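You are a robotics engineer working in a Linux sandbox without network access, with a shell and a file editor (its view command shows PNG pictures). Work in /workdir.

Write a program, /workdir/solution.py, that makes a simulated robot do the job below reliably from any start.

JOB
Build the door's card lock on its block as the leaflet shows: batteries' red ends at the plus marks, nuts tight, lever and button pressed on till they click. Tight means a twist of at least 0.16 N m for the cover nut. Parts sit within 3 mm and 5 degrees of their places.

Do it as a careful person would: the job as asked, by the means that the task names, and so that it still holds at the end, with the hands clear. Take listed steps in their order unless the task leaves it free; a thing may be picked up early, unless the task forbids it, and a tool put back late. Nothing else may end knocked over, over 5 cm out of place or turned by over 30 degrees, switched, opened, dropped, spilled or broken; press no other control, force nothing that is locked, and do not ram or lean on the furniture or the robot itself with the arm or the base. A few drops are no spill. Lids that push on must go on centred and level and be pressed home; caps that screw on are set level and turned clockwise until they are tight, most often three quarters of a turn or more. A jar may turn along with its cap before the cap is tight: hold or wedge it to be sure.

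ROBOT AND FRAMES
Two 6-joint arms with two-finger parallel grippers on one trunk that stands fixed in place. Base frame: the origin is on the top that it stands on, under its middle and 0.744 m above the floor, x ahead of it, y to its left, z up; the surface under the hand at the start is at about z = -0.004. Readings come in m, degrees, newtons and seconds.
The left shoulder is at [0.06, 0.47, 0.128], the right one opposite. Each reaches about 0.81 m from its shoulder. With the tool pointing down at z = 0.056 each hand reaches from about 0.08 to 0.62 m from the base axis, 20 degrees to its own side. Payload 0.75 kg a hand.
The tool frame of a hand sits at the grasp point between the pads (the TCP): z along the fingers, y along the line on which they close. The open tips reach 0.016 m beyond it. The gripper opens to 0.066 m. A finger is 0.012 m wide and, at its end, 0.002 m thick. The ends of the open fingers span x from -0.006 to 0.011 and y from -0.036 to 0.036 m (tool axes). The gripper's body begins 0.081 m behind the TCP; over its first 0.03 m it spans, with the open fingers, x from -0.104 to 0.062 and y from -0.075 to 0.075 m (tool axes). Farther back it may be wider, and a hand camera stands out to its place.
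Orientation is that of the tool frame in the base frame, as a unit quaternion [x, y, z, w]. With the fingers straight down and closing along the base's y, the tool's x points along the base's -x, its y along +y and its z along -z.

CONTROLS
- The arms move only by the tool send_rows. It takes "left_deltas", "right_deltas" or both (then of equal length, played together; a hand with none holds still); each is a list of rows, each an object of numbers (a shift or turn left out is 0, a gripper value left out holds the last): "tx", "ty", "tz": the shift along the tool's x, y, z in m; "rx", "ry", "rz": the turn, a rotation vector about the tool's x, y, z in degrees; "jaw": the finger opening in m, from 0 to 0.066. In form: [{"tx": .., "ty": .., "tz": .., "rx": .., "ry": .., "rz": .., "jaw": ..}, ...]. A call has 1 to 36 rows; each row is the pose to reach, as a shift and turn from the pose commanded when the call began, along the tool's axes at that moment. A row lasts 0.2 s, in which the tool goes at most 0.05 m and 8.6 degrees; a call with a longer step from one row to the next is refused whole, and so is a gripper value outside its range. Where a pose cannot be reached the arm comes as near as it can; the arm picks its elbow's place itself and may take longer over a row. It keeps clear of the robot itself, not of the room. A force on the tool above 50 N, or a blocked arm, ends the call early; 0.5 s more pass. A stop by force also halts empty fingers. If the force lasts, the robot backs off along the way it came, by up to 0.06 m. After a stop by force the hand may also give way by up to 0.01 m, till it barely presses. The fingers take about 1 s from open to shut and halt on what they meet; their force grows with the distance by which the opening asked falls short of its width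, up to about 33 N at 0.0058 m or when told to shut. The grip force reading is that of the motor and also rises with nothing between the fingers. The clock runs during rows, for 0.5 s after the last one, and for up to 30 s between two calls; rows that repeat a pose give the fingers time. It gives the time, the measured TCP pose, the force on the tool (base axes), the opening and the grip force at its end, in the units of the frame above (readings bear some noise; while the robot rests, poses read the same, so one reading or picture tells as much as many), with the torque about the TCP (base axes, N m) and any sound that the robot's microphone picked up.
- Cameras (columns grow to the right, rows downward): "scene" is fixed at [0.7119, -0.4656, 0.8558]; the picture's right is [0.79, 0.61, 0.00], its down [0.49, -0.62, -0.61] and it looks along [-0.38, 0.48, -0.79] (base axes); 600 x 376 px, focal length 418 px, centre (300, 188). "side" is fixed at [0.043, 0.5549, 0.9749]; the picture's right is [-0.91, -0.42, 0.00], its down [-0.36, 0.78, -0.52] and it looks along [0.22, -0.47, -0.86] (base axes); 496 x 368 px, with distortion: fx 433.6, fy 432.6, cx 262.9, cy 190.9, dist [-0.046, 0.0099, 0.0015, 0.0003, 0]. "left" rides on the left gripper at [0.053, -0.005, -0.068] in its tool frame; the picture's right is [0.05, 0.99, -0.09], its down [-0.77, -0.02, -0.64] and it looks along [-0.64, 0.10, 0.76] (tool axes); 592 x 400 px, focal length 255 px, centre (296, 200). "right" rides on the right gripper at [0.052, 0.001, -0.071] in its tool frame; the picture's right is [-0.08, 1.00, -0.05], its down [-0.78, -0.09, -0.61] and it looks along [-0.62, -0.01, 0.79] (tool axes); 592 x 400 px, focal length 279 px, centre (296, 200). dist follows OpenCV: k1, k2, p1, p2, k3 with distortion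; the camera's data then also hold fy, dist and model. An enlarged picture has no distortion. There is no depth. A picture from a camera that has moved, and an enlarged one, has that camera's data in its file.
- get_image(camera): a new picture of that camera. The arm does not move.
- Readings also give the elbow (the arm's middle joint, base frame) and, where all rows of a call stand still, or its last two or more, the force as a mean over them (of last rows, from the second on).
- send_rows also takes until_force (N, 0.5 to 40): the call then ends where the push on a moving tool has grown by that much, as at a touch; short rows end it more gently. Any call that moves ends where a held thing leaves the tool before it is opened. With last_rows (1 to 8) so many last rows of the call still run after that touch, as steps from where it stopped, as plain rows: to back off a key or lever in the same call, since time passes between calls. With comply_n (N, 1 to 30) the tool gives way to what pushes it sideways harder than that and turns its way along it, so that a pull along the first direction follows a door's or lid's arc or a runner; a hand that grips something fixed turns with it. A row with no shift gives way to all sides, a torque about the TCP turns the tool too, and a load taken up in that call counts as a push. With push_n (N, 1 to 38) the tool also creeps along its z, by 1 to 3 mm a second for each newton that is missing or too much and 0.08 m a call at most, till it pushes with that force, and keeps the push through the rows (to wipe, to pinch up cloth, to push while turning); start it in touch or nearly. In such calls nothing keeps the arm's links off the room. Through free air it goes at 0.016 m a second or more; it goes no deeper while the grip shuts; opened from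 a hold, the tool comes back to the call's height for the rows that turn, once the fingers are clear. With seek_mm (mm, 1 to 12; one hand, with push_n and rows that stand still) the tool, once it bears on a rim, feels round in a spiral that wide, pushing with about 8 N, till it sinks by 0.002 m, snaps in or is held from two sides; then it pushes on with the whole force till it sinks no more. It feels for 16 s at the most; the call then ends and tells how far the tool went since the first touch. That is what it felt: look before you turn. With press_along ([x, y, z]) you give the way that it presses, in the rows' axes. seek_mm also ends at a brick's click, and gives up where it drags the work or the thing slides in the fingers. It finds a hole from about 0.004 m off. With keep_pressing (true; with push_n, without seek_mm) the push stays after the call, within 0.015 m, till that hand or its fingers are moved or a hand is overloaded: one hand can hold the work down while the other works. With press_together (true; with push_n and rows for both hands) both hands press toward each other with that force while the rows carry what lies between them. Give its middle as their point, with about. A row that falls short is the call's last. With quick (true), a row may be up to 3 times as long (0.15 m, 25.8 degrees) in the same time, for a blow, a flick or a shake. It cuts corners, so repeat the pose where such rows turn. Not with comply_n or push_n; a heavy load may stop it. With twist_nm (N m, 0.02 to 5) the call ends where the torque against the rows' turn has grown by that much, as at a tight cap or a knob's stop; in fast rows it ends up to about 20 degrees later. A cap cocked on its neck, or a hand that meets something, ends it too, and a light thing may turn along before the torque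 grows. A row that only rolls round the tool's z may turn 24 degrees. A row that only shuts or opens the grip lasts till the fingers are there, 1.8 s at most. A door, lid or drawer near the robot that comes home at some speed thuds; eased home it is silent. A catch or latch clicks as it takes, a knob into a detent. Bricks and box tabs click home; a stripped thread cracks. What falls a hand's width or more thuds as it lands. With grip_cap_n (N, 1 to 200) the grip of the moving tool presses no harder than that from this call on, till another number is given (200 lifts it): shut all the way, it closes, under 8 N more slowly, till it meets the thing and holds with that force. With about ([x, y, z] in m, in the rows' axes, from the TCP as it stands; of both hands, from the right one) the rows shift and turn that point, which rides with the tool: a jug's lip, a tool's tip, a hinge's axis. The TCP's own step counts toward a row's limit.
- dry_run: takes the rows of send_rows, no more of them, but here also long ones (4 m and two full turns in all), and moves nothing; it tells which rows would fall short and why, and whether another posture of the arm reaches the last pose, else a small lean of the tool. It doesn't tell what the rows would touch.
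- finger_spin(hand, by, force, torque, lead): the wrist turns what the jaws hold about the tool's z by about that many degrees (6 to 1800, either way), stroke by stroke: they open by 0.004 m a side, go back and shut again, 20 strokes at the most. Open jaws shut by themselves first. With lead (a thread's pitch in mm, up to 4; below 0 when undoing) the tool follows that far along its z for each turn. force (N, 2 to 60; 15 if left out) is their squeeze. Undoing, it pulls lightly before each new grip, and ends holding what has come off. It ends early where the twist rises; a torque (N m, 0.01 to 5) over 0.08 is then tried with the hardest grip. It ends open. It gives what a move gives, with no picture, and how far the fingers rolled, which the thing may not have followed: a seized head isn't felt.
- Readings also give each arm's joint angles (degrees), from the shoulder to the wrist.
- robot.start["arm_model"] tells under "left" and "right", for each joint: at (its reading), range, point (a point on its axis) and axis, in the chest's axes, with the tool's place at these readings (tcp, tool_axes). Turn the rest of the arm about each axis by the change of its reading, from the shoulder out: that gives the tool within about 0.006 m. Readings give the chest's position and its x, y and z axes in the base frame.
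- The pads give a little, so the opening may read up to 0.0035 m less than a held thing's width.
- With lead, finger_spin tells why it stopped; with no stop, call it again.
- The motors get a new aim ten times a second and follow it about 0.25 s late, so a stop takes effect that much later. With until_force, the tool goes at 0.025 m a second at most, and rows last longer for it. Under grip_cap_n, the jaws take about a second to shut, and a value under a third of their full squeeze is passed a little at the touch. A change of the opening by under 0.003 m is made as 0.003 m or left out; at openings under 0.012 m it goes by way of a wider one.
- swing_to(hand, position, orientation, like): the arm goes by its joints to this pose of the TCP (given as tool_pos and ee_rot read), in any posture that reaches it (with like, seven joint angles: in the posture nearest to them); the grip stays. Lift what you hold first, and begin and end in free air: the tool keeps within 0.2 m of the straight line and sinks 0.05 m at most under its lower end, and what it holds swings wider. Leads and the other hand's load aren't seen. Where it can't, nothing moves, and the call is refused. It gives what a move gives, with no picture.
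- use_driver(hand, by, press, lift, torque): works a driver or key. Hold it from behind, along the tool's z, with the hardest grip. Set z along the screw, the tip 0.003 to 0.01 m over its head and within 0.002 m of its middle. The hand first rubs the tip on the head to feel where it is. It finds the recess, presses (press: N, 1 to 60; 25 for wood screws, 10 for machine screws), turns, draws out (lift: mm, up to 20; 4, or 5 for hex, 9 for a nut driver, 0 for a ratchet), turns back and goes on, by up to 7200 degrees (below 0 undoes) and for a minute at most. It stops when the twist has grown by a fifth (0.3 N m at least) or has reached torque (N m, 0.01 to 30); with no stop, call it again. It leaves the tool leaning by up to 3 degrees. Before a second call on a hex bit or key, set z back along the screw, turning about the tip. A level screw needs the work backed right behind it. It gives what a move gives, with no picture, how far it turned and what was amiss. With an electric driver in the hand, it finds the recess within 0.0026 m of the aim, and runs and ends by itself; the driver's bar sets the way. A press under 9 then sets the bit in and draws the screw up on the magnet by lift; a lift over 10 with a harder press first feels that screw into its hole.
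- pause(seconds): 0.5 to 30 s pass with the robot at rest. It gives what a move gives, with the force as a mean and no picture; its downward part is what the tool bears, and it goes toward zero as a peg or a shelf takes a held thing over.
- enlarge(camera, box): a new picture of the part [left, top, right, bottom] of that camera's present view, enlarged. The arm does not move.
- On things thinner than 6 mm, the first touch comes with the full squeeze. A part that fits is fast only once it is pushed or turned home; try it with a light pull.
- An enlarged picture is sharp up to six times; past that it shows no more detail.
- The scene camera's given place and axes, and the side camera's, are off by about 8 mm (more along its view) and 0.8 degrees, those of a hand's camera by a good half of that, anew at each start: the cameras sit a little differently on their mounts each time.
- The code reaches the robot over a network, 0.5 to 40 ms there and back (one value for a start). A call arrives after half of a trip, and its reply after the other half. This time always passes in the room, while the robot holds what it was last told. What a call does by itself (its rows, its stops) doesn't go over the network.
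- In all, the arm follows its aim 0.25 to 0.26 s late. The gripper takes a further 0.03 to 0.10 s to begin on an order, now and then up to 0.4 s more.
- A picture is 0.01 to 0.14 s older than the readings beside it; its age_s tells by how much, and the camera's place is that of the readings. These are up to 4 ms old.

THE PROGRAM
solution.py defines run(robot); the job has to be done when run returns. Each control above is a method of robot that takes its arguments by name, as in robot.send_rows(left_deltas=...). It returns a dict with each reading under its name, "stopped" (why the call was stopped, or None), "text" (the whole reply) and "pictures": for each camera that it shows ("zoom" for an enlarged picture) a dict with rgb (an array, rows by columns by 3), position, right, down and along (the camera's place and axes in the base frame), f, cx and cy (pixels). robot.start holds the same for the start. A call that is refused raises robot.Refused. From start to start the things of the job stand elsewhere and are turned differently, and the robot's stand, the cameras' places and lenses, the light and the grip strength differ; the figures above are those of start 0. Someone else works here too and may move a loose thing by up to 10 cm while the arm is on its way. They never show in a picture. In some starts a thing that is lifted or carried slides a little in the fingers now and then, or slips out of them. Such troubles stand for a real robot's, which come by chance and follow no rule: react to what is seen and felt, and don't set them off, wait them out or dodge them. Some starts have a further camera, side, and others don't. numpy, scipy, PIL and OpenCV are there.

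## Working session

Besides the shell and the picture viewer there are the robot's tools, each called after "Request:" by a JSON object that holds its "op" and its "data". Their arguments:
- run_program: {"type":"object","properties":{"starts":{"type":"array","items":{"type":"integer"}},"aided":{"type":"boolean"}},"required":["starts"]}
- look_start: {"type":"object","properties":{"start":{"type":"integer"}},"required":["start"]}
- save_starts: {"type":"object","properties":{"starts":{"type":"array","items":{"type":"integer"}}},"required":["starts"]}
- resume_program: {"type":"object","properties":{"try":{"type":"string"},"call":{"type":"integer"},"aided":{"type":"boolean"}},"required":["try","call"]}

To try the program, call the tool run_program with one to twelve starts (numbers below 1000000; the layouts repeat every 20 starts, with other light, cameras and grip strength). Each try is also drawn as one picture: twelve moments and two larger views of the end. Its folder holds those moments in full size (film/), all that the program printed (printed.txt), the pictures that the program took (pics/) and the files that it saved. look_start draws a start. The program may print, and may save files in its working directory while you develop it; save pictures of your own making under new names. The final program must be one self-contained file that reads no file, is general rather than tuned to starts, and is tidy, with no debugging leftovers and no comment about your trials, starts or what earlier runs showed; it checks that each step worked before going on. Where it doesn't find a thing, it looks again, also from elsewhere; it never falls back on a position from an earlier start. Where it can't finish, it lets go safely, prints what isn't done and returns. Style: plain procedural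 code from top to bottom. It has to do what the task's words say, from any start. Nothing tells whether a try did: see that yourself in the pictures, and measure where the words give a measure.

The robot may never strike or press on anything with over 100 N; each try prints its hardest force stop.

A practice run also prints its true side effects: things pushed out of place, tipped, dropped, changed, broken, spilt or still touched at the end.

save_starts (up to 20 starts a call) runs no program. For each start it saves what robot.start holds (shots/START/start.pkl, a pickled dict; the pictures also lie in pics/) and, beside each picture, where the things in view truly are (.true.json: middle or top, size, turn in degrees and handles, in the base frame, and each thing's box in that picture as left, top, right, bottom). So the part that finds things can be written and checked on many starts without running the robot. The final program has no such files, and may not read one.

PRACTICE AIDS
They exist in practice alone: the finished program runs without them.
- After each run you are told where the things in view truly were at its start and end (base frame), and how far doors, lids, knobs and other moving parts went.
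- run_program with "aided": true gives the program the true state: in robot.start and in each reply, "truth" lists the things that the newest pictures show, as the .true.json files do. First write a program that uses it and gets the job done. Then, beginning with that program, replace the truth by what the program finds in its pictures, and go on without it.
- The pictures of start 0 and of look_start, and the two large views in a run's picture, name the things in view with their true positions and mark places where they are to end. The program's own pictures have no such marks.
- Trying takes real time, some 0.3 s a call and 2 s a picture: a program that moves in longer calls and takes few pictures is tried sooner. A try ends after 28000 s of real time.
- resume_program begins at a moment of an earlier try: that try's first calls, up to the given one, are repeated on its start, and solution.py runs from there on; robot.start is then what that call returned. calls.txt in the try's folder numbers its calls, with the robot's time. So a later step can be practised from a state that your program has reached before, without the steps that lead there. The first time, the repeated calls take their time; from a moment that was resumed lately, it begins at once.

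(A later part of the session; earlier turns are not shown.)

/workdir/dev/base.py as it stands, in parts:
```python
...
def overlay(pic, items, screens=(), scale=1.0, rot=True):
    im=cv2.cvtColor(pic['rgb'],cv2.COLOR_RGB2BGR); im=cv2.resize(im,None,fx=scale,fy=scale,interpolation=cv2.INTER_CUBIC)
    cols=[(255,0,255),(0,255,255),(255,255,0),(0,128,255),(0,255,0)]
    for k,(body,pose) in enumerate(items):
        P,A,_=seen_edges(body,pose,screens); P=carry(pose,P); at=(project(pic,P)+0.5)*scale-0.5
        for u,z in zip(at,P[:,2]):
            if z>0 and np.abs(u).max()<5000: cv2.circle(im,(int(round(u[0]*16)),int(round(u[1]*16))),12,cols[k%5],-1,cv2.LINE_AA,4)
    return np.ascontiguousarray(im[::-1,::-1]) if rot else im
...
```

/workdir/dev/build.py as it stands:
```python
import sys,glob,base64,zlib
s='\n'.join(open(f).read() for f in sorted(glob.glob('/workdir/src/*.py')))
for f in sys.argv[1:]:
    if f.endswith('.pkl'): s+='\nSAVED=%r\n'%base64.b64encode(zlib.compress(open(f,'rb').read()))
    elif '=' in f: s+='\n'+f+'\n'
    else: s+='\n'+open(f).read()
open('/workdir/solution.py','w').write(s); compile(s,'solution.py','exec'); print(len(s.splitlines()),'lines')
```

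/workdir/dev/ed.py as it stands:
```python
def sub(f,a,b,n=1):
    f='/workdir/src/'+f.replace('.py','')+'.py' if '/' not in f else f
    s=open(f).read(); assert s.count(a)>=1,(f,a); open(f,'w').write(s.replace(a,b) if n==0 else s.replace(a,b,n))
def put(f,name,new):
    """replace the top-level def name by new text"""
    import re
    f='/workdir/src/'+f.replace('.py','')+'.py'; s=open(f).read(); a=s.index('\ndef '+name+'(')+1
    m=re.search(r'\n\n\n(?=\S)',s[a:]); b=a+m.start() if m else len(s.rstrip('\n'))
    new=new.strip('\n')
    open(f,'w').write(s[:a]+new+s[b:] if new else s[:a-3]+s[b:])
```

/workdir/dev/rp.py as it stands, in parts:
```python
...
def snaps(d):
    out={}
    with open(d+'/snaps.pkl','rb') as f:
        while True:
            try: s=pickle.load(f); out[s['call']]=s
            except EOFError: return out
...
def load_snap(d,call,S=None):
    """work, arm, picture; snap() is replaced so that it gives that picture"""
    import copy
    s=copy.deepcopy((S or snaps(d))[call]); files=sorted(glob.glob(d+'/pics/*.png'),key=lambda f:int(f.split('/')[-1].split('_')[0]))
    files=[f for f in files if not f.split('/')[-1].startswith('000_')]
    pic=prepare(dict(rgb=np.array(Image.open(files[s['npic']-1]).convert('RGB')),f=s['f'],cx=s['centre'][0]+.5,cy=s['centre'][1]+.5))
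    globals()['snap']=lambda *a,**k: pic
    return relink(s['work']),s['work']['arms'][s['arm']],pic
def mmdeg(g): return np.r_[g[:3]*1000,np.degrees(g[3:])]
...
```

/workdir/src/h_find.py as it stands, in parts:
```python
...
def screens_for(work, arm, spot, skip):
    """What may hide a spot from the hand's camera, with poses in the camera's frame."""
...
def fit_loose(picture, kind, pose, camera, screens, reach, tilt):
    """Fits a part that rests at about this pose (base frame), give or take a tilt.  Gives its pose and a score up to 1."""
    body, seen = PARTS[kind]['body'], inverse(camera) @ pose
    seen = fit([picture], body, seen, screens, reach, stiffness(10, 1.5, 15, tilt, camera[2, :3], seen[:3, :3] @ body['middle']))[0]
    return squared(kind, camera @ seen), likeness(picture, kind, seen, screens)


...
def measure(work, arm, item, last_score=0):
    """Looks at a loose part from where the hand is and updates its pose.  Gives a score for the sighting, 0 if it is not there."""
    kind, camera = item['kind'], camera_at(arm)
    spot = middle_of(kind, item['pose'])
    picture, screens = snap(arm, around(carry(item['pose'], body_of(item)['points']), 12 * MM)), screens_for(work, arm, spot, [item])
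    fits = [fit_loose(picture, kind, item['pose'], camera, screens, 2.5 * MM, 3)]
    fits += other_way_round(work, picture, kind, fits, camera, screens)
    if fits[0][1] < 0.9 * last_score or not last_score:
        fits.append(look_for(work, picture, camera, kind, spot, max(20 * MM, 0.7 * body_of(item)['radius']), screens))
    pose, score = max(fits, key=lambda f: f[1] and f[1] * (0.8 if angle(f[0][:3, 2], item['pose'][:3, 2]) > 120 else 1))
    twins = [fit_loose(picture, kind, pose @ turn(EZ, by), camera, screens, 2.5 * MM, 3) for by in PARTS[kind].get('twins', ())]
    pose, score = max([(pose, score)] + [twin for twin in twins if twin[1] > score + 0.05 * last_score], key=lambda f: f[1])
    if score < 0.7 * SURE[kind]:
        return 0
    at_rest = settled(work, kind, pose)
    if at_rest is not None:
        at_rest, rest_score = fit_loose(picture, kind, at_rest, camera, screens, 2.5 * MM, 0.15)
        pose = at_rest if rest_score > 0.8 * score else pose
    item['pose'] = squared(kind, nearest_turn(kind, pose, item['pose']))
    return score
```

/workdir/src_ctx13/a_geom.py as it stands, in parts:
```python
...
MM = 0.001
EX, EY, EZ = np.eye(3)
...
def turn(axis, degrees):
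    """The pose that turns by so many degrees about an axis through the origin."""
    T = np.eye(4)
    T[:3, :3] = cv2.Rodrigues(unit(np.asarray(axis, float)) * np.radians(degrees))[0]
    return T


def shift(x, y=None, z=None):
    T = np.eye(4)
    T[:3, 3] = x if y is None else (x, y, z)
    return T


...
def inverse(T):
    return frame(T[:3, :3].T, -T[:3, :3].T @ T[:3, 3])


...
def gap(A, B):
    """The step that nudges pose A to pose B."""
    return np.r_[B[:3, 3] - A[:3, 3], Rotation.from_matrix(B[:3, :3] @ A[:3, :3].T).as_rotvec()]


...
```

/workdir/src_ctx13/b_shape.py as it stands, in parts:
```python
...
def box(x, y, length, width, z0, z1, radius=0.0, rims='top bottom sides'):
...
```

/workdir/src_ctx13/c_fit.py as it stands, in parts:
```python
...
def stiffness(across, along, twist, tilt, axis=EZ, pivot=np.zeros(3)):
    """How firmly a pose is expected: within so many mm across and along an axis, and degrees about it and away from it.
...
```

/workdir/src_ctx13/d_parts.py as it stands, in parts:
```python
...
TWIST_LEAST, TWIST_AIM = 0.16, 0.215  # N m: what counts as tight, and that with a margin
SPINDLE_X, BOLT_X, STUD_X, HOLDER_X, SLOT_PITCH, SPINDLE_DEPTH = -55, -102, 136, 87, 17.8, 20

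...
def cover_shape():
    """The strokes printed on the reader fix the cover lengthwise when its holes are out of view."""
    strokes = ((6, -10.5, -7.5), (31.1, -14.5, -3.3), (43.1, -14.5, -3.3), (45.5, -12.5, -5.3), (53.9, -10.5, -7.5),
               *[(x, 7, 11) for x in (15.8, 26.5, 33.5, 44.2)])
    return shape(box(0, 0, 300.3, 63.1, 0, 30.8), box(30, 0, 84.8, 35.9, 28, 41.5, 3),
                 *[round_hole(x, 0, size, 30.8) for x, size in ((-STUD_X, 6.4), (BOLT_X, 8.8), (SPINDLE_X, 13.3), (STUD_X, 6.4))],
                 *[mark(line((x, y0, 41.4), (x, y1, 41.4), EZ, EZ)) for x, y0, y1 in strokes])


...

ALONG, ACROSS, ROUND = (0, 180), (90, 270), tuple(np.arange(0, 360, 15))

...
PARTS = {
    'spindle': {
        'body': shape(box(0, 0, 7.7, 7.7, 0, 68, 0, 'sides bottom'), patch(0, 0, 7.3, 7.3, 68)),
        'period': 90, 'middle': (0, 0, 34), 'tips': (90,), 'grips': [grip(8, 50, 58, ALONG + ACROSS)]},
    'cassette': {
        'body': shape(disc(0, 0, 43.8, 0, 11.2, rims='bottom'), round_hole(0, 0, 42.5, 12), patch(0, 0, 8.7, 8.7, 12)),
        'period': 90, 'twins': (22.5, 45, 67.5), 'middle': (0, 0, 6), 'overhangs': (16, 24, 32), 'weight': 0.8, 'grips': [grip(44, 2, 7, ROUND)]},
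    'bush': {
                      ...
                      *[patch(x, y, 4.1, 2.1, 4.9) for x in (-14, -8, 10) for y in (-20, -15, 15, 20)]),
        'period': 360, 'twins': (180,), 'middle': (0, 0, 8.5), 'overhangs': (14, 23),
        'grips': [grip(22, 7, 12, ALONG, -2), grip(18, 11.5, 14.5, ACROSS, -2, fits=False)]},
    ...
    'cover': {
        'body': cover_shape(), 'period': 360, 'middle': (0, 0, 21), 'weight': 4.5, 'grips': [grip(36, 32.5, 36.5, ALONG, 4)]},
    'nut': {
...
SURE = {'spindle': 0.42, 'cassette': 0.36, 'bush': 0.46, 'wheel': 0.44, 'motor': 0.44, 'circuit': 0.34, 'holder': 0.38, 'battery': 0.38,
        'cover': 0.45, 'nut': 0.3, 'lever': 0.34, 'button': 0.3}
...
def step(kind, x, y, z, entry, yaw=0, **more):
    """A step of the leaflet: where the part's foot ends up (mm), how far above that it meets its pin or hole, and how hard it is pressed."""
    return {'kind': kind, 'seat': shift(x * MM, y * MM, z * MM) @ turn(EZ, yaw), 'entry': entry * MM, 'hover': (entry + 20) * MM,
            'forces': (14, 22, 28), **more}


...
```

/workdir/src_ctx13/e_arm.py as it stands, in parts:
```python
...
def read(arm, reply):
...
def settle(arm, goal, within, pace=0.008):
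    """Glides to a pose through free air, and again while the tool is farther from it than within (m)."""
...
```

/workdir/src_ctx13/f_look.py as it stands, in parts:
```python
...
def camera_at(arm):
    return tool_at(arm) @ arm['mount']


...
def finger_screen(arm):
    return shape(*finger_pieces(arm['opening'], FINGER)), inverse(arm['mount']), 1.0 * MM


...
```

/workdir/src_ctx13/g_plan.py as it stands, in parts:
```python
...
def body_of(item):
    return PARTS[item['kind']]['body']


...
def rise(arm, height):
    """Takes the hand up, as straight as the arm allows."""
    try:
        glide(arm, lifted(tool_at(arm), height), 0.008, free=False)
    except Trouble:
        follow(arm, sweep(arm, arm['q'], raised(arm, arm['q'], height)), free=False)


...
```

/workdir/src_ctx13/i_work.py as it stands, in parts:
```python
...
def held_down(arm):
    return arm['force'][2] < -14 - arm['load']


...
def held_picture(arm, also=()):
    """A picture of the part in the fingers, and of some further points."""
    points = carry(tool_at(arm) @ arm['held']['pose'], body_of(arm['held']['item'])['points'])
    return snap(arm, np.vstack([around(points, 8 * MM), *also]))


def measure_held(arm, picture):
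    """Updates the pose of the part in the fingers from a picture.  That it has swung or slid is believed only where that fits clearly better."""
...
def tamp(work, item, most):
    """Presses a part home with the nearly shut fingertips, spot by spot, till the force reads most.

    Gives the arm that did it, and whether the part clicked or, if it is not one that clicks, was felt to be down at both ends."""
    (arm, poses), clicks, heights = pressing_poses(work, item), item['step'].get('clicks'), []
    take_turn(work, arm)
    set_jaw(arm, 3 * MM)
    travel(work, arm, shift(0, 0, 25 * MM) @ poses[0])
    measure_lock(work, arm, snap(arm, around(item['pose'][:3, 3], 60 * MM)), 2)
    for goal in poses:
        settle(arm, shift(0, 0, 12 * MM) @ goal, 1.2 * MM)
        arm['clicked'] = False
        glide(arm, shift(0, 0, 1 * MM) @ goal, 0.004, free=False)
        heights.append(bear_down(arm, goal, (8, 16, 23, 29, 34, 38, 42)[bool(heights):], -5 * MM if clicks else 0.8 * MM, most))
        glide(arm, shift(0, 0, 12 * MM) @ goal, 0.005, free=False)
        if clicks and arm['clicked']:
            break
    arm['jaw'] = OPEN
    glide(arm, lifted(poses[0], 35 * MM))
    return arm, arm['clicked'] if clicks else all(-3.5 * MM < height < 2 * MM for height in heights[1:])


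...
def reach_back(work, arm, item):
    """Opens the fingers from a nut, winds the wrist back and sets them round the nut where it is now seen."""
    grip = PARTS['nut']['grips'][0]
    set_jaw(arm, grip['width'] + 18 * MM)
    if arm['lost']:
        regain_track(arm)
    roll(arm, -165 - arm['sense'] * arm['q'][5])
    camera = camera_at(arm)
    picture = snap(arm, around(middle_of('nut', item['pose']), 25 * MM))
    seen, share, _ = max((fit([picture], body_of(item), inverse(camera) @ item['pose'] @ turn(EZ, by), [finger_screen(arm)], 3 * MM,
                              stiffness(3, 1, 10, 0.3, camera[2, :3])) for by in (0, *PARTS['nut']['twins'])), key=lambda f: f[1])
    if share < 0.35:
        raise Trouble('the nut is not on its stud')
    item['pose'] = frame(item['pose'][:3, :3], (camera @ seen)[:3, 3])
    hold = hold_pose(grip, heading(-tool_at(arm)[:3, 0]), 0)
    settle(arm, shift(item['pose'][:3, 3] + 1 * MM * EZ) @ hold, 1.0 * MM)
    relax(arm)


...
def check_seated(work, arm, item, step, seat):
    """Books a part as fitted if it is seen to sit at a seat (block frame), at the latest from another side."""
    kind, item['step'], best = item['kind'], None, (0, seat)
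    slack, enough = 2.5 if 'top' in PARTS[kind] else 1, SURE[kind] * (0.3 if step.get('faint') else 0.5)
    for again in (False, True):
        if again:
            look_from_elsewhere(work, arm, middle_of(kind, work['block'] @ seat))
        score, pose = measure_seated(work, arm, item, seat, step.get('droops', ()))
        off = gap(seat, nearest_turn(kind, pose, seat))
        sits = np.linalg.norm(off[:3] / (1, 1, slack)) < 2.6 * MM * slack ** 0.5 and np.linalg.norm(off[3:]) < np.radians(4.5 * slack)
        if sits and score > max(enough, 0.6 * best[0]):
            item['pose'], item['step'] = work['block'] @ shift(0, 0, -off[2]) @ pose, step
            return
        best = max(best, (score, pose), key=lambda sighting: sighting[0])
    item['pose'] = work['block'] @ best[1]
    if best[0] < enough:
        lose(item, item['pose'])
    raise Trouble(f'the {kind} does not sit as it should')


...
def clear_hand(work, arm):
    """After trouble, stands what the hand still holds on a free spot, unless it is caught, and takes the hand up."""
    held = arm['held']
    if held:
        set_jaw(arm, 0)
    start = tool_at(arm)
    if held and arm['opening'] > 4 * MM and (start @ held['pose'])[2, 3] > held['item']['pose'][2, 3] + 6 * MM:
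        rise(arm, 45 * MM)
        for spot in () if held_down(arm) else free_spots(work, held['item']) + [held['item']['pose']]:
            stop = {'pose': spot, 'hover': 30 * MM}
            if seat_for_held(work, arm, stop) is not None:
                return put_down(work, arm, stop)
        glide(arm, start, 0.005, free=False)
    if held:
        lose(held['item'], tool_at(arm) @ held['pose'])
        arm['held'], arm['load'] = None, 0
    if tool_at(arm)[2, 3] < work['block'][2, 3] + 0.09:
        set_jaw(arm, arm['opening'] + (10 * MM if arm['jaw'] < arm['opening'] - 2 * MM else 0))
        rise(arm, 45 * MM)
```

```bash
cd /workdir && cat src/c_fit.py; cat > /tmp/t1.py <<'EOF'
exec(open('/workdir/dev/rp.py').read())
d='runs/053_start146'; S=snaps(d); ims=[]
for c in (400,402,404):
    work,arm,pic=load_snap(d,c,S); item=[i for i in work['items'] if i['kind']=='cover'][0]; p=item['pose']
    s=measure(work,arm,item); cam=camera_at(arm); scr=screens_for(work,arm,item['pose'][:3,3],[item])
    tw,ts=fit_loose(pic,'cover',item['pose']@shift(0.06,0,0)@turn(EZ,180),cam,scr,3*MM,3)
    print(c,s,ts,mmdeg(gap(p,tw)))
    ims+=[overlay(pic,[(body_of(item),inverse(cam)@item['pose'])],scr),overlay(pic,[(body_of(item),inverse(cam)@tw)],scr)]
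cv2.imwrite('v/a.png',np.vstack([np.hstack(ims[i:i+2]) for i in (0,2,4)]))
EOF
rm -f v/a.png; python3 /tmp/t1.py
```

```text
# ---------------------------------------------------------------- fitting shapes to pictures

def prepare(picture):
    """A picture made ready for edge work, its tones in proportion to the light."""
    tones = cv2.GaussianBlur((picture['rgb'].astype(np.float32) / 255) ** 2, (0, 0), 0.8)
    return {'rgb': picture['rgb'], 'tones': tones, 'hues': (tones + 0.002) / (tones.sum(2, keepdims=True) + 0.006), 'f': picture['f'],
            'centre': np.array([picture['cx'] - 0.5, picture['cy'] - 0.5])}


def project(picture, points):
    return picture['centre'] + picture['f'] * points[..., :2] / np.maximum(points[..., 2:], 1e-4)


def sample(image, where):
    where = where.astype(np.float32)
    return cv2.remap(image, where[..., 0], where[..., 1], cv2.INTER_LINEAR, borderMode=cv2.BORDER_REPLICATE)


def seen_edges(body, pose, screens=()):
    """Edge samples that neither the body nor a screen (shape, pose, margin) hides; poses in the camera's frame."""
    points, along, shows = outline(body, inverse(pose)[:3, 3])
    for other, place, margin in screens:
        back = inverse(place)
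        shows[shows] = ~hidden(carry(back @ pose, points[shows]), back[:3, 3], other, margin)
    return points[shows], along[shows], np.flatnonzero(shows)


def in_picture(picture, points, along, border=3):
    """Pixel places and pixel normals of edge samples (camera frame), and which of them lie in the picture."""
    at = project(picture, points)
    way = along[:, :2] - points[:, :2] * along[:, 2:] / np.maximum(points[:, 2:], 1e-4)
    size = np.array(picture['tones'].shape[1::-1])
    inside = (points[:, 2] > 0.01) & (at > border).all(1) & (at < size - 1 - border).all(1)
    return at, unit(way[:, ::-1] * (1, -1)), inside & (np.linalg.norm(way, axis=1) > 0.15)


def find_steps(image, at, normal, reach):
    """For each sample the three clearest steps in tone along its normal: their offsets (pixels) and clearness (0..1)."""
    offsets = np.arange(-reach - 2, reach + 3)
    comb = at[:, None] + offsets[None, :, None] * normal[:, None]
    side = (normal[:, ::-1] * (1.5, -1.5))[:, None]
    left, middle, right = (sample(image, comb + k * side) for k in (-1, 0, 1))
    tones = (left + middle + right) / 3
    slope = np.linalg.norm(tones[:, 2:] - tones[:, :-2], axis=2)
    skew = np.linalg.norm(right - left, axis=2)[:, 2:-2] / 1.5
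    before, peak, after = slope[:, :-2], slope[:, 1:-1], slope[:, 2:]
    faint = 0.02 * (tones[:, 2:-2].mean(2) + 0.0016) ** 1.5
    clear = peak ** 2 / (peak ** 2 + faint + 6 * skew ** 2) * ((peak >= before) & (peak > after))
    exact = offsets[2:-2] + (after - before) / np.maximum(4 * peak - 2 * before - 2 * after, 1e-6)
    best = np.argsort(-clear * (1 - 0.3 * np.abs(offsets[2:-2]) / reach), 1)[:, :3]
    return np.take_along_axis(exact, best, 1), np.take_along_axis(clear, best, 1)


def match_edges(pictures, body, pose, screens, reach):
    """Pairs each seen edge sample with planes through the eye on which it may lie.  reach is in metres."""
    points, along, index = seen_edges(body, pose, screens)
    placed, along = carry(pose, points), along @ pose[:3, :3].T
    free, found = np.ones(len(points), bool), []
    for picture in sorted(pictures, key=lambda p: -p['f']):
        at, normal, use = in_picture(picture, placed, along)
        use &= free
        free &= ~use
        if use.any():
            pixel = placed[use, 2] / picture['f']
            pixels = int(np.clip(reach / np.median(pixel), 3, 40))
            offset, clear = find_steps(picture[body.get('by', 'tones')], at[use], normal[use], pixels)
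            level = (((at[use] - picture['centre']) * normal[use]).sum(1)[:, None] + offset) / picture['f']
            found.append((points[use], normal[use], level, clear, pixel, index[use]))
    return [np.concatenate(column) for column in zip(*found)] if found else None


def misfit(matches, pose, width):
    """Each sample's distance from its likeliest step (m), its weight, and how the distance changes with the pose."""
    points, normal, level, clear, pixel, _ = matches
    placed = carry(pose, points)
    distance = (normal * placed[:, :2]).sum(1)[:, None] - level * placed[:, 2:]
    width = np.maximum(width, 0.9 * pixel)[:, None]
    weight = clear / (1 + (distance / width) ** 2) ** 2
    rows, best = np.arange(len(points)), weight.argmax(1)
    slope = np.c_[normal, -level[rows, best]]
    return distance[rows, best], weight[rows, best], np.c_[slope, np.cross(placed - pose[:3, 3], slope)]


def stiffness(across, along, twist, tilt, axis=EZ, pivot=np.zeros(3)):
    """How firmly a pose is expected: within so many mm across and along an axis, and degrees about it and away from it.

    The pivot, given from the pose's origin, is the point that the shifts refer to."""
    part = np.outer(axis, axis)
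    K, lever = np.zeros((6, 6)), np.eye(6)
    K[:3, :3] = part / (along * MM) ** 2 + (np.eye(3) - part) / (across * MM) ** 2
    K[3:, 3:] = part / np.radians(twist) ** 2 + (np.eye(3) - part) / np.radians(tilt) ** 2
    lever[:3, 3:] = np.cross(np.eye(3), pivot).T
    return lever.T @ K @ lever


def fit(pictures, body, pose, screens=(), reach=3 * MM, prior=None, expected=None):
    """Draws a pose (camera frame) onto the edges in pictures from one viewpoint.

    Gives the pose, the share of its edges that were found, and how firmly they fix it."""
    prior = stiffness(20, 20, 20, 20) if prior is None else prior
    expected = pose if expected is None else expected
    weight, firmness = np.zeros(1), np.zeros((6, 6))
    for width in np.geomspace(reach / 2, 0.15 * MM, 4):
        matches = match_edges(pictures, body, pose, screens, 2.2 * width)
        if matches is None or len(matches[0]) < 12:
            return pose, 0.0, np.zeros((6, 6))
        noise = np.maximum(2.5 * matches[4], 1.5 * width)
        for _ in range(5):
            distance, weight, slope = misfit(matches, pose, width)
            pull = slope.T * (weight / noise ** 2)
            firmness = pull @ slope
            pose = nudge(pose, np.linalg.solve(firmness + prior, prior @ gap(pose, expected) - pull @ distance))
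    return pose, misfit(matches, pose, 0.35 * MM)[1].mean(), firmness


def fit_widely(picture, body, pose, screens, scatter, prior, count=8):
    """The best of several fits that start up to about scatter (m) away from a pose: its pose and share."""
    swing = np.degrees(1.5 * scatter / body['radius'])
    spread = np.linalg.inv(prior + stiffness(scatter / MM, scatter / MM, swing, swing))
    starts = np.random.default_rng(0).multivariate_normal(np.zeros(6), spread, count // 2)
    fits = [fit([picture], body, nudge(pose, start), screens, 2.5 * MM, prior, pose)[:2] for start in (np.zeros(6), *starts, *-starts)]
    return max(fits, key=lambda f: f[1] - 0.005 * gap(pose, f[0]) @ prior @ gap(pose, f[0]))


def support(picture, body, pose, screens):
    """How well a picture bears out a pose, up to 1: the outline has to be in view, and to be found in all its directions."""
    matches = match_edges([picture], body, pose, screens, 1 * MM)
    if matches is None:
        return 0.0
    sights = unit(carry(pose, matches[0]))
    length = 1 / cKDTree(sights).query_ball_point(sights, 1.5 * MM / np.linalg.norm(pose[:3, 3]), return_length=True)
    ways = np.radians(np.arange(0, 180, 22.5))
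    facing = (matches[1] @ (np.cos(ways), np.sin(ways))) ** 4 * length[:, None]
    shares = misfit(matches, pose, 0.35 * MM)[1] @ facing / (facing.sum(0) + 0.01)
    in_view = len(sights) / max(len(seen_edges(body, pose)[0]), 1)
    return np.sqrt(shares.min() * shares.mean()) * min(in_view / 0.6, 1)


def flatten(picture, ground, half, cell):
    """The picture's tones on a square of the ground plane (its pose in the camera's frame), and where there are any."""
    n = int(half / cell)
    from_cells = np.c_[ground[:3, :2] * cell, carry(ground, (-n * cell, -n * cell, 0))]
    warp = np.array([[picture['f'], 0, picture['centre'][0]], [0, picture['f'], picture['centre'][1]], [0, 0, 1]]) @ from_cells
    blur = 0.4 * cell * picture['f'] / max(ground[2, 3], 0.03)
    tones = cv2.GaussianBlur(picture['tones'], (0, 0), blur) if blur > 0.6 else picture['tones']
    flags, size = cv2.INTER_LINEAR | cv2.WARP_INVERSE_MAP, (2 * n + 1, 2 * n + 1)
    covered = cv2.warpPerspective(np.ones(tones.shape[:2], np.float32), warp, size, flags=flags)
    return cv2.warpPerspective(tones, warp, size, flags=flags, borderMode=cv2.BORDER_REPLICATE), covered > 0.99


def grain(tones, covered):
    """The direction of the edges at each place, as a vector at twice their angle and up to 1 long."""
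    tones = np.sqrt(np.sqrt(tones + 0.0004))
    gx, gy = cv2.Sobel(tones, -1, 1, 0, scale=0.25), cv2.Sobel(tones, -1, 0, 1, scale=0.25)
    moments = np.dstack([(gx * gx - gy * gy).sum(2), 2 * (gx * gy).sum(2), (gx * gx + gy * gy).sum(2)])
    moments = cv2.GaussianBlur(moments, (0, 0), 0.6)
    return cv2.GaussianBlur(moments[..., :2] / (moments[..., 2:] + 0.05 ** 2) * covered[..., None], (0, 0), 0.7)


def cast(points, along, ground, cell):
    """Edge samples (camera frame) thrown onto the ground plane: their cells and their grain."""
    back = inverse(ground)
    eye, ends = back[:3, 3], carry(back, np.stack([points, points + along * 1e-4]))
    ends = (eye + (ends - eye) * (eye[2] / np.maximum(eye[2] - ends[..., 2:], 1e-3)))[..., :2] / cell
    cells, first = np.unique(np.round(ends[0]) @ (1, 1j), return_index=True)
    way = unit(ends[1] - ends[0])[first]
    return np.c_[cells.real, cells.imag].astype(int), np.c_[way[:, 1] ** 2 - way[:, 0] ** 2, -2 * way[:, 0] * way[:, 1]]


def match_grain(field, cells, pattern, n):
    """How well the pattern at these cells fits the field, for every shift of up to n cells from its middle."""
    middle = len(field) // 2
    keep = (np.abs(cells) <= middle - n).all(1)
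    if keep.sum() < 8:
        return np.zeros((2 * n + 1, 2 * n + 1), np.float32)
    cells, low, high = cells[keep], cells[keep].min(0), cells[keep].max(0)
    stamp = np.zeros((*(high - low + 1)[::-1], 2), np.float32)
    np.add.at(stamp, tuple((cells - low).T[::-1]), pattern[keep] / len(cells))
    window = field[middle - n + low[1]:middle + n + high[1] + 1, middle - n + low[0]:middle + n + high[0] + 1]
    return cv2.matchTemplate(window, stamp, cv2.TM_CCORR)


def search(picture, body, poses, ground, radius, cell, screens=(), keep=4):
    """The best few of these poses (camera frame), each slid by up to radius along the ground plane."""
    stamps = []
    for pose in poses:
        points, along, _ = seen_edges(body, pose, screens)
        points, along = carry(pose, points), along @ pose[:3, :3].T
        use = in_picture(picture, points, along, -0.5 * radius * picture['f'] / max(pose[2, 3], 0.05))[2]
        if use.sum() >= 8:
            stamps.append((pose, *cast(points[use], along[use], ground, cell)))
    if not stamps:
        return []
    n = int(radius / cell)
    half = min(max(np.abs(cells).max() for _, cells, _ in stamps) + n + 2, 450) * cell
    field, peaks = grain(*flatten(picture, ground, half, cell)), []
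    for pose, cells, pattern in stamps:
        score = match_grain(field, cells, pattern, n)
        rows, columns = np.nonzero(score >= cv2.dilate(score, np.ones((5, 5), np.uint8)))
        for i in np.argsort(-score[rows, columns])[:4]:
            slide = ground[:3, :2] @ (columns[i] - n, rows[i] - n) * cell
            peaks.append((score[rows[i], columns[i]], shift(slide) @ pose))
    return sorted(peaks, key=lambda peak: -peak[0])[:keep]

400 0.5203650819642416 0.8873467660068609 [ -4.15 -65.87  -1.67   0.29  -0.33  -0.17]
402 0.5636029786947003 0.8688970669463669 [  -3.62  -60.21    0.37    0.68   -0.31 -179.8 ]
404 0.514045477663338 0.8045247732374129 [ -3.41 -59.65   0.29  -0.6    0.35 179.98]
```

View /workdir/v/a.png

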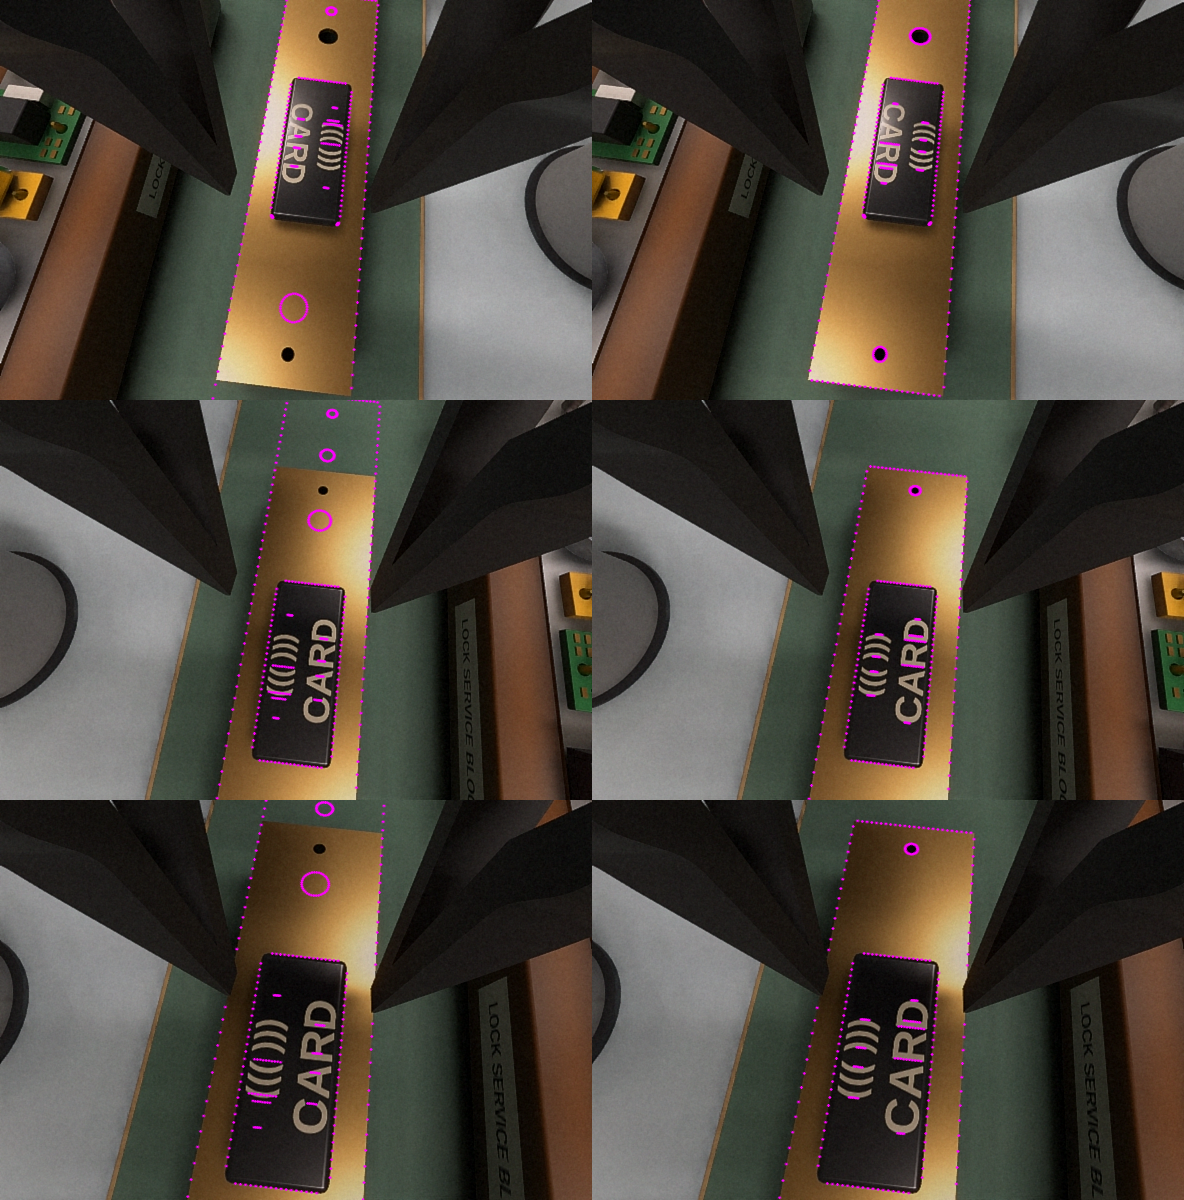

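```bash
cd /workdir && cat > /tmp/e1.py <<'EOF'
exec(open('/workdir/dev/ed.py').read())
sub('h_find',"max(20 * MM, 0.7 * body_of(item)['radius'])","20 * MM")
sub('h_find',"""    twins = [fit_loose(picture, kind, pose @ turn(EZ, by), camera, screens, 2.5 * MM, 3) for by in PARTS[kind].get('twins', ())]
""","""    twins = [fit_loose(picture, kind, pose @ twin, camera, screens, 2.5 * MM, 3) for twin in PARTS[kind].get('twins', ())]
""")
sub('d_parts',"""ALONG, ACROSS, ROUND =""","""def turns(*angles, x=0):
    \"\"\"Turns about the upright through x (mm).\"\"\"
    return [shift(x * MM, 0, 0) @ turn(EZ, by) @ shift(-x * MM, 0, 0) for by in angles]


ALONG, ACROSS, ROUND =""")
sub('d_parts',"'twins': (180,)","'twins': turns(180)",0)
sub('d_parts',"'twins': (","'twins': turns(",0)
sub('d_parts',"""'body': cover_shape(), 'period': 360, 'middle': (0, 0, 21), 'weight': 4.5, 'grips'""","""'body': cover_shape(), 'period': 360, 'twins': turns(180) + turns(180, x=READER_X), 'middle': (0, 0, 21), 'weight': 4.5,
        'grips'""")
sub('d_parts',"box(30, 0, 84.8","box(READER_X, 0, 84.8")
sub('d_parts',"SPINDLE_X, BOLT_X, STUD_X, HOLDER_X, SLOT_PITCH, SPINDLE_DEPTH = -55, -102, 136, 87, 17.8, 20","SPINDLE_X, BOLT_X, STUD_X, HOLDER_X, READER_X, SLOT_PITCH, SPINDLE_DEPTH = -55, -102, 136, 87, 30, 17.8, 20")
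sub('i_work',"""item['pose'] @ turn(EZ, by), [finger_screen(arm)], 3 * MM,
                              stiffness(3, 1, 10, 0.3, camera[2, :3])) for by in (0, *PARTS['nut']['twins']))""","""item['pose'] @ twin, [finger_screen(arm)], 3 * MM,
                              stiffness(3, 1, 10, 0.3, camera[2, :3])) for twin in (np.eye(4), *PARTS['nut']['twins']))""")
EOF
python3 /tmp/e1.py; grep -n "turns" src/*.py | cut -c1-170; python3 /tmp/t1.py
```

```text
src/a_geom.py:24:    """The pose that turns by so many degrees about an axis through the origin."""
src/d_parts.py:79:def turns(*angles, x=0):
src/d_parts.py:86:# period: the turn about z that leaves a part as it was, 0 for any.  twins: further turns that leave it looking nearly so.
src/d_parts.py:95:        'period': 90, 'twins': turns(22.5, 45, 67.5), 'middle': (0, 0, 6), 'overhangs': (16, 24, 32), 'weight': 0.8, 'grips': [grip(44, 2, 7, ROUND)]},
src/d_parts.py:101:        'period': 90, 'twins': turns(22.5, 45, 67.5), 'middle': (0, 0, 6), 'overhangs': (23, 33),
src/d_parts.py:111:        'period': 360, 'twins': turns(180), 'middle': (0, 0, 8.5), 'overhangs': (14, 23),
src/d_parts.py:114:        'body': holder_shape(), 'period': 360, 'twins': turns(90, 180, 270), 'middle': (0, 0, 7.7), 'overhangs': (11, 18),
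src/d_parts.py:118:        'period': 360, 'twins': turns(180), 'middle': (0, 0, 7), 'overhangs': (16,),
src/d_parts.py:123:        'body': cover_shape(), 'period': 360, 'twins': turns(180) + turns(180, x=READER_X), 'middle': (0, 0, 21), 'weight': 4.5,
src/d_parts.py:126:        'body': nut_shape(), 'period': 0, 'twins': turns(5, 10), 'middle': (0, 0, 8.5), 'tips': (90, 126, 180), 'overhangs': (36,),
src/h_find.py:33:    part, turns = PARTS[kind], []
src/h_find.py:35:        turns += [turn(EZ, yaw) @ rest for yaw in np.arange(0, period or 1, np.clip(0.25 / part['body']['radius'], 3, 15))]
src/h_find.py:39:        turns += [turn(edge, by) @ rest for by in part.get('overhangs', ()) for rest in turns if rest[2, 2] > 0.999]
src/h_find.py:40:    return [rested(work, kind, shift(spot) @ rest @ shift(-np.array(part['middle']) * MM)) for rest in turns]
src/i_work.py:324:    """Grips a nut and turns it about its axis, as far as the wrist goes or till it is tight.  Gives the most twist that it took.
400 0.8863594694750038 0.5192186269475649 [ -0.13  -5.99  -1.43  -0.11  -0.06 179.83]
402 0.8682115001239268 0.5627885745564142 [ 0.09 -0.31  0.22 -0.17 -0.38  0.19]
404 0.8044434743589587 0.5110828043497213 [ 0.37  0.23  0.11 -0.11 -0.38 -0.03]
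```

```bash
cd /workdir && cat > /tmp/e1.py <<'EOF'
exec(open('/workdir/dev/ed.py').read())
sub('d_parts',"turns(","swivels(",0)
sub('i_work',"""    slack, enough = 2.5 if 'top' in PARTS[kind] else 1, SURE[kind] * (0.3 if step.get('faint') else 0.5)
""","""    enough = SURE[kind] * (0.3 if step.get('faint') else 0.5)
    aside, proud, askew = (4 * MM, max(step['entry'], 10 * MM), 11) if 'top' in PARTS[kind] else (2.4 * MM, 2.4 * MM, 4.5)
""")
sub('i_work',"""        sits = np.linalg.norm(off[:3] / (1, 1, slack)) < 2.6 * MM * slack ** 0.5 and np.linalg.norm(off[3:]) < np.radians(4.5 * slack)
""","""        sits = np.linalg.norm(off[:2]) < aside and abs(off[2]) < proud and np.linalg.norm(off[3:]) < np.radians(askew)
""")
sub('i_work','''(block frame), at the latest from another side."""''','''(block frame), at the latest from another side.

    One that is pressed home afterwards may stand proud: that it is down is felt or heard then."""''')
sub('i_work',"""        settle(arm, shift(0, 0, 12 * MM) @ goal, 1.2 * MM)""","""        settle(arm, shift(0, 0, (12 if heights else 15) * MM) @ goal, 1.2 * MM)""")
sub('i_work',"""        rise(arm, 45 * MM)
        for spot in""","""        rise(arm, 45 * MM)
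        if not held_down(arm):
            rise(arm, 25 * MM)
            with contextlib.suppress(Trouble):
                measure_held(arm, held_picture(arm))
        for spot in""")
EOF
python3 /tmp/e1.py; grep -h SEATED runs/05[23]_*/log.txt runs/049_*/log.txt | python3 -c "
import sys,re,numpy as np,collections
D=collections.defaultdict(list)
for l in sys.stdin:
    k=l.split('SEATED ')[1].split()[0]; o=np.array(l.split('off [')[1].split(']')[0].split(),float); D[k].append(o)
np.set_printoptions(precision=1,suppress=True,linewidth=200)
for k,v in D.items():
    v=np.array(v); print(k,len(v),'lat',np.sort(np.linalg.norm(v[:,:2],axis=1))[-4:],'z',np.sort(v[:,2])[[0,1,-3,-2,-1]],'ang',np.sort(np.linalg.norm(v[:,3:],axis=1))[-4:])
"
```

```text
spindle 40 lat [0.5 0.6 0.6 0.6] z [-0.1 -0.1  2.8  2.9  3. ] ang [1.7 1.9 1.9 2.1]
cassette 36 lat [0.9 0.9 1.  1.1] z [-0.5 -0.2  1.   1.3  1.4] ang [2.1 2.2 2.3 2.9]
bush 35 lat [0.6 0.6 0.6 0.7] z [-0.2 -0.2  0.   0.1  0.1] ang [0.1 0.1 0.1 0.2]
wheel 35 lat [1.  1.  1.2 1.2] z [-0.1 -0.1  0.2  0.2  0.2] ang [0.7 0.8 0.8 1. ]
motor 35 lat [0.8 0.9 0.9 1. ] z [-0.1 -0.1  0.1  0.1  0.1] ang [0.5 0.6 0.6 0.6]
circuit 35 lat [0.9 0.9 1.  1. ] z [0.  0.  0.2 0.2 0.3] ang [0.5 0.6 0.7 0.8]
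holder 35 lat [0.9 0.9 0.9 1. ] z [-0.3 -0.3 -0.1 -0.1 -0. ] ang [0.4 0.4 0.5 0.9]
battery 212 lat [1.4 1.6 1.6 1.7] z [-1.5 -0.2  9.1 10.8 10.8] ang [2.1 2.4 2.5 2.7]
cover 33 lat [1.2 1.4 1.7 1.7] z [-0.   0.1  1.4  1.9  4.1] ang [0.5 0.5 0.6 0.6]
nut 64 lat [0.9 1.1 1.2 1.4] z [-1.  -0.3  0.5  0.5  1.1] ang [0.7 0.8 0.8 0.8]
lever 49 lat [1.7 1.9 2.  2. ] z [-1.  -1.   2.4  3.9  4.1] ang [8.4 8.9 9.2 9.4]
button 34 lat [0.7 0.7 0.9 1. ] z [-0.1 -0.1  1.   2.2  2.8] ang [0.8 0.9 1.4 1.8]
```

```bash
cd /workdir && sed -i 's/else (2.4 \* MM, 2.4 \* MM, 4.5)/else (2.5 * MM, 2.5 * MM, 4.5)/' src/i_work.py; grep -H TROUBLE runs/05[23]_*/log.txt runs/049_*/log.txt | cut -c1-170; grep -H "SEATED spindle" runs/05[23]_*/log.txt runs/049_*/log.txt | cut -c1-150 | awk '{print}' | sort | uniq -w 18 -D;  grep -H "SEATED cover" runs/05[23]_*/log.txt runs/049_*/log.txt | cut -c1-150 | uniq -w 18 -D
```

```text
runs/052_start134/log.txt:[841 1281s] TROUBLE the lever can't be put in as it is held ['do_step', 'bring', 'insert']
runs/052_start138/log.txt:[424 661s] TROUBLE no hand can take the battery as it lies ['do_step', 'bring', 'take_hold']
runs/052_start138/log.txt:[434 699s] TROUBLE no hand can take the battery as it lies ['do_step', 'bring', 'take_hold']
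runs/052_start138/log.txt:[444 738s] TROUBLE no hand can take the battery as it lies ['do_step', 'bring', 'take_hold']
runs/052_start138/log.txt:[454 776s] TROUBLE no hand can take the battery as it lies ['do_step', 'bring', 'take_hold']
runs/052_start138/log.txt:[464 814s] TROUBLE no hand can take the battery as it lies ['do_step', 'bring', 'take_hold']
runs/052_start138/log.txt:[474 857s] TROUBLE no hand can take the battery as it lies ['do_step', 'bring', 'take_hold']
runs/052_start140/log.txt:[149 283s] TROUBLE the wheel is not where it was ['do_step', 'bring', 'take_hold']
runs/052_start140/log.txt:[760 1172s] TROUBLE the hand met something ['do_step', 'bring', 'take_hold', 'settle']
runs/052_start140/log.txt:[770 1184s] TROUBLE the hand met something ['do_step', 'bring', 'take_hold', 'settle']
runs/052_start142/log.txt:[518 722s] TROUBLE the cover is not where it was ['do_step', 'bring', 'take_hold']
runs/053_start146/log.txt:[455 811s] TROUBLE the cover won't go into its place ['do_step', 'bring', 'insert', 'enter']
runs/053_start146/log.txt:[519 917s] TROUBLE the cover won't go into its place ['do_step', 'bring', 'insert', 'enter']
runs/053_start146/log.txt:[611 1083s] TROUBLE the cover won't go into its place ['do_step', 'bring', 'insert', 'enter']
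runs/053_start146/log.txt:[625 1111s] TROUBLE the hand met something on its way ['do_step', 'bring', 'take_hold', 'take_turn', 'park', 'travel']
runs/053_start146/log.txt:[632 1129s] TROUBLE the cover is not where it was ['do_step', 'bring', 'take_hold']
runs/053_start146/log.txt:[661 1218s] TROUBLE the lock can't be made out ['do_step', 'bring', 'insert', 'come_over']
runs/053_start149/log.txt:[520 784s] TROUBLE the battery does not sit as it should ['do_step', 'check_seated']
runs/053_start149/log.txt:[638 993s] TROUBLE the cover won't go into its place ['do_step', 'bring', 'insert', 'enter']
runs/053_start149/log.txt:[717 1125s] TROUBLE the cover won't go into its place ['do_step', 'bring', 'insert', 'enter']
runs/053_start149/log.txt:[786 1241s] TROUBLE the cover won't go into its place ['do_step', 'bring', 'insert', 'enter']
runs/053_start149/log.txt:[857 1354s] TROUBLE the cover won't go into its place ['do_step', 'bring', 'insert', 'enter']
runs/053_start149/log.txt:[880 1395s] TROUBLE the lock can't be made out ['do_step', 'bring', 'insert', 'come_over']
runs/053_start149/log.txt:[952 1512s] TROUBLE the cover won't go into its place ['do_step', 'bring', 'insert', 'enter']
runs/053_start153/log.txt:[339 459s] TROUBLE the holder is not where it was ['do_step', 'bring', 'take_hold']
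runs/053_start160/log.txt:[170 330s] TROUBLE the motor is not where it was ['do_step', 'bring', 'take_hold']
runs/053_start164/log.txt:[466 755s] TROUBLE the cover is not where it was ['do_step', 'bring', 'take_hold']
runs/053_start164/log.txt:[841 1439s] TROUBLE the button won't go into its place ['do_step', 'bring', 'insert', 'enter']
runs/049_start122/log.txt:[288 333s] TROUBLE no bush was found ['do_step', 'next_part']
runs/049_start122/log.txt:[340 391s] TROUBLE no bush was found ['do_step', 'next_part']
runs/049_start122/log.txt:[392 449s] TROUBLE no bush was found ['do_step', 'next_part']
runs/049_start122/log.txt:[444 507s] TROUBLE no bush was found ['do_step', 'next_part']
runs/049_start122/log.txt:[496 565s] TROUBLE no bush was found ['do_step', 'next_part']
runs/049_start122/log.txt:[548 623s] TROUBLE no bush was found ['do_step', 'next_part']
runs/049_start126/log.txt:[820 1308s] TROUBLE the button slipped out of the fingers ['do_step', 'bring', 'put_down', 'travel', 'follow', 'drive']
runs/049_start128/log.txt:[206 370s] TROUBLE the wheel won't go into its place ['do_step', 'bring', 'insert', 'enter']
runs/049_start131/log.txt:[592 1047s] TROUBLE the nut is not where it was ['do_step', 'bring', 'take_hold']
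runs/049_start132/log.txt:[242 318s] TROUBLE the wheel is not where it was ['do_step', 'bring', 'take_hold']
runs/049_start133/log.txt:[223 305s] TROUBLE the wheel has moved ['do_step', 'bring', 'take_hold']
runs/049_start133/log.txt:[227 317s] TROUBLE the wheel is not where it was ['do_step', 'bring', 'take_hold']
runs/049_start134/log.txt:[70 154s] TROUBLE the spindle has moved ['do_step', 'bring', 'take_hold']
runs/049_start134/log.txt:[647 968s] TROUBLE the nut is not where it was ['do_step', 'bring', 'take_hold']
runs/049_start134/log.txt:[782 1216s] TROUBLE the lever can't be put in as it is held ['do_step', 'bring', 'insert']
runs/049_start134/log.txt:[882 1391s] TROUBLE the lever won't go home ['do_step']
runs/049_start134/log.txt:[885 1395s] TROUBLE the lever is not where it was ['do_step', 'bring', 'take_hold']
runs/049_start134/log.txt:[937 1472s] TROUBLE no lever was found ['do_step', 'next_part']
runs/049_start134/log.txt:[990 1551s] TROUBLE no lever was found ['do_step', 'next_part']
runs/049_start134/log.txt:[1043 1630s] TROUBLE no lever was found ['do_step', 'next_part']
runs/049_start136/log.txt:[263 306s] TROUBLE the wheel is not where it was ['do_step', 'bring', 'take_hold']
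runs/049_start136/log.txt:[956 1384s] TROUBLE the button can't be pressed ['do_step', 'tamp']
runs/049_start132/log.txt:[91 195s] SEATED spindle share 0.70/0.84 score 0.83 off [0.23 0.53 2.72 0.34 1.09 1.16] False
runs/049_start132/log.txt:[93 200s] SEATED spindle share 0.66/0.74 score 0.56 off [ 0.    0.02  0.02 -0.06  0.19  1.87] False
runs/052_start138/log.txt:[91 192s] SEATED spindle share 0.71/0.85 score 0.54 off [-0.07  0.06  2.97  0.41  0.13  0.05] False
runs/052_start138/log.txt:[93 197s] SEATED spindle share 0.76/0.76 score 0.67 off [-0.09 -0.01 -0.06  0.04 -0.22 -0.59] False
runs/053_start150/log.txt:[90 190s] SEATED spindle share 0.70/0.83 score 0.82 off [0.21 0.59 2.85 0.42 1.07 0.8 ] False
runs/053_start150/log.txt:[92 194s] SEATED spindle share 0.75/0.80 score 0.62 off [-0.04 -0.2  -0.11  0.17  0.35 -0.27] False
runs/053_start158/log.txt:[97 203s] SEATED spindle share 0.72/0.85 score 0.82 off [0.24 0.6  2.8  0.57 0.24 0.74] False
runs/053_start158/log.txt:[99 210s] SEATED spindle share 0.78/0.79 score 0.71 off [ 0.02 -0.01 -0.03 -0.01 -0.05 -0.86] False
runs/052_start140/log.txt:[611 903s] SEATED cover share 0.29/0.79 score 0.82 off [-0.76 -0.92  4.11 -0.05  0.33 -0.42] False
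runs/052_start140/log.txt:[613 909s] SEATED cover share 0.65/0.79 score 0.80 off [-1.55  0.63  1.09  0.34  0.46  0.17] False
```

```bash
cd /workdir && cat dev/x6.py | head -30; python3 dev/build.py dev/hooks.py dev/x6.py ATTEMPTS=6 && python3 -c "import solution"
```

```text
@wrapfn('run')
def _(f,robot):
    try: f(Spy(robot))
    except Exception: log(traceback.format_exc()); print('CRASH')
    log('END cpu %.0f'%time.process_time())
2333 lines
```

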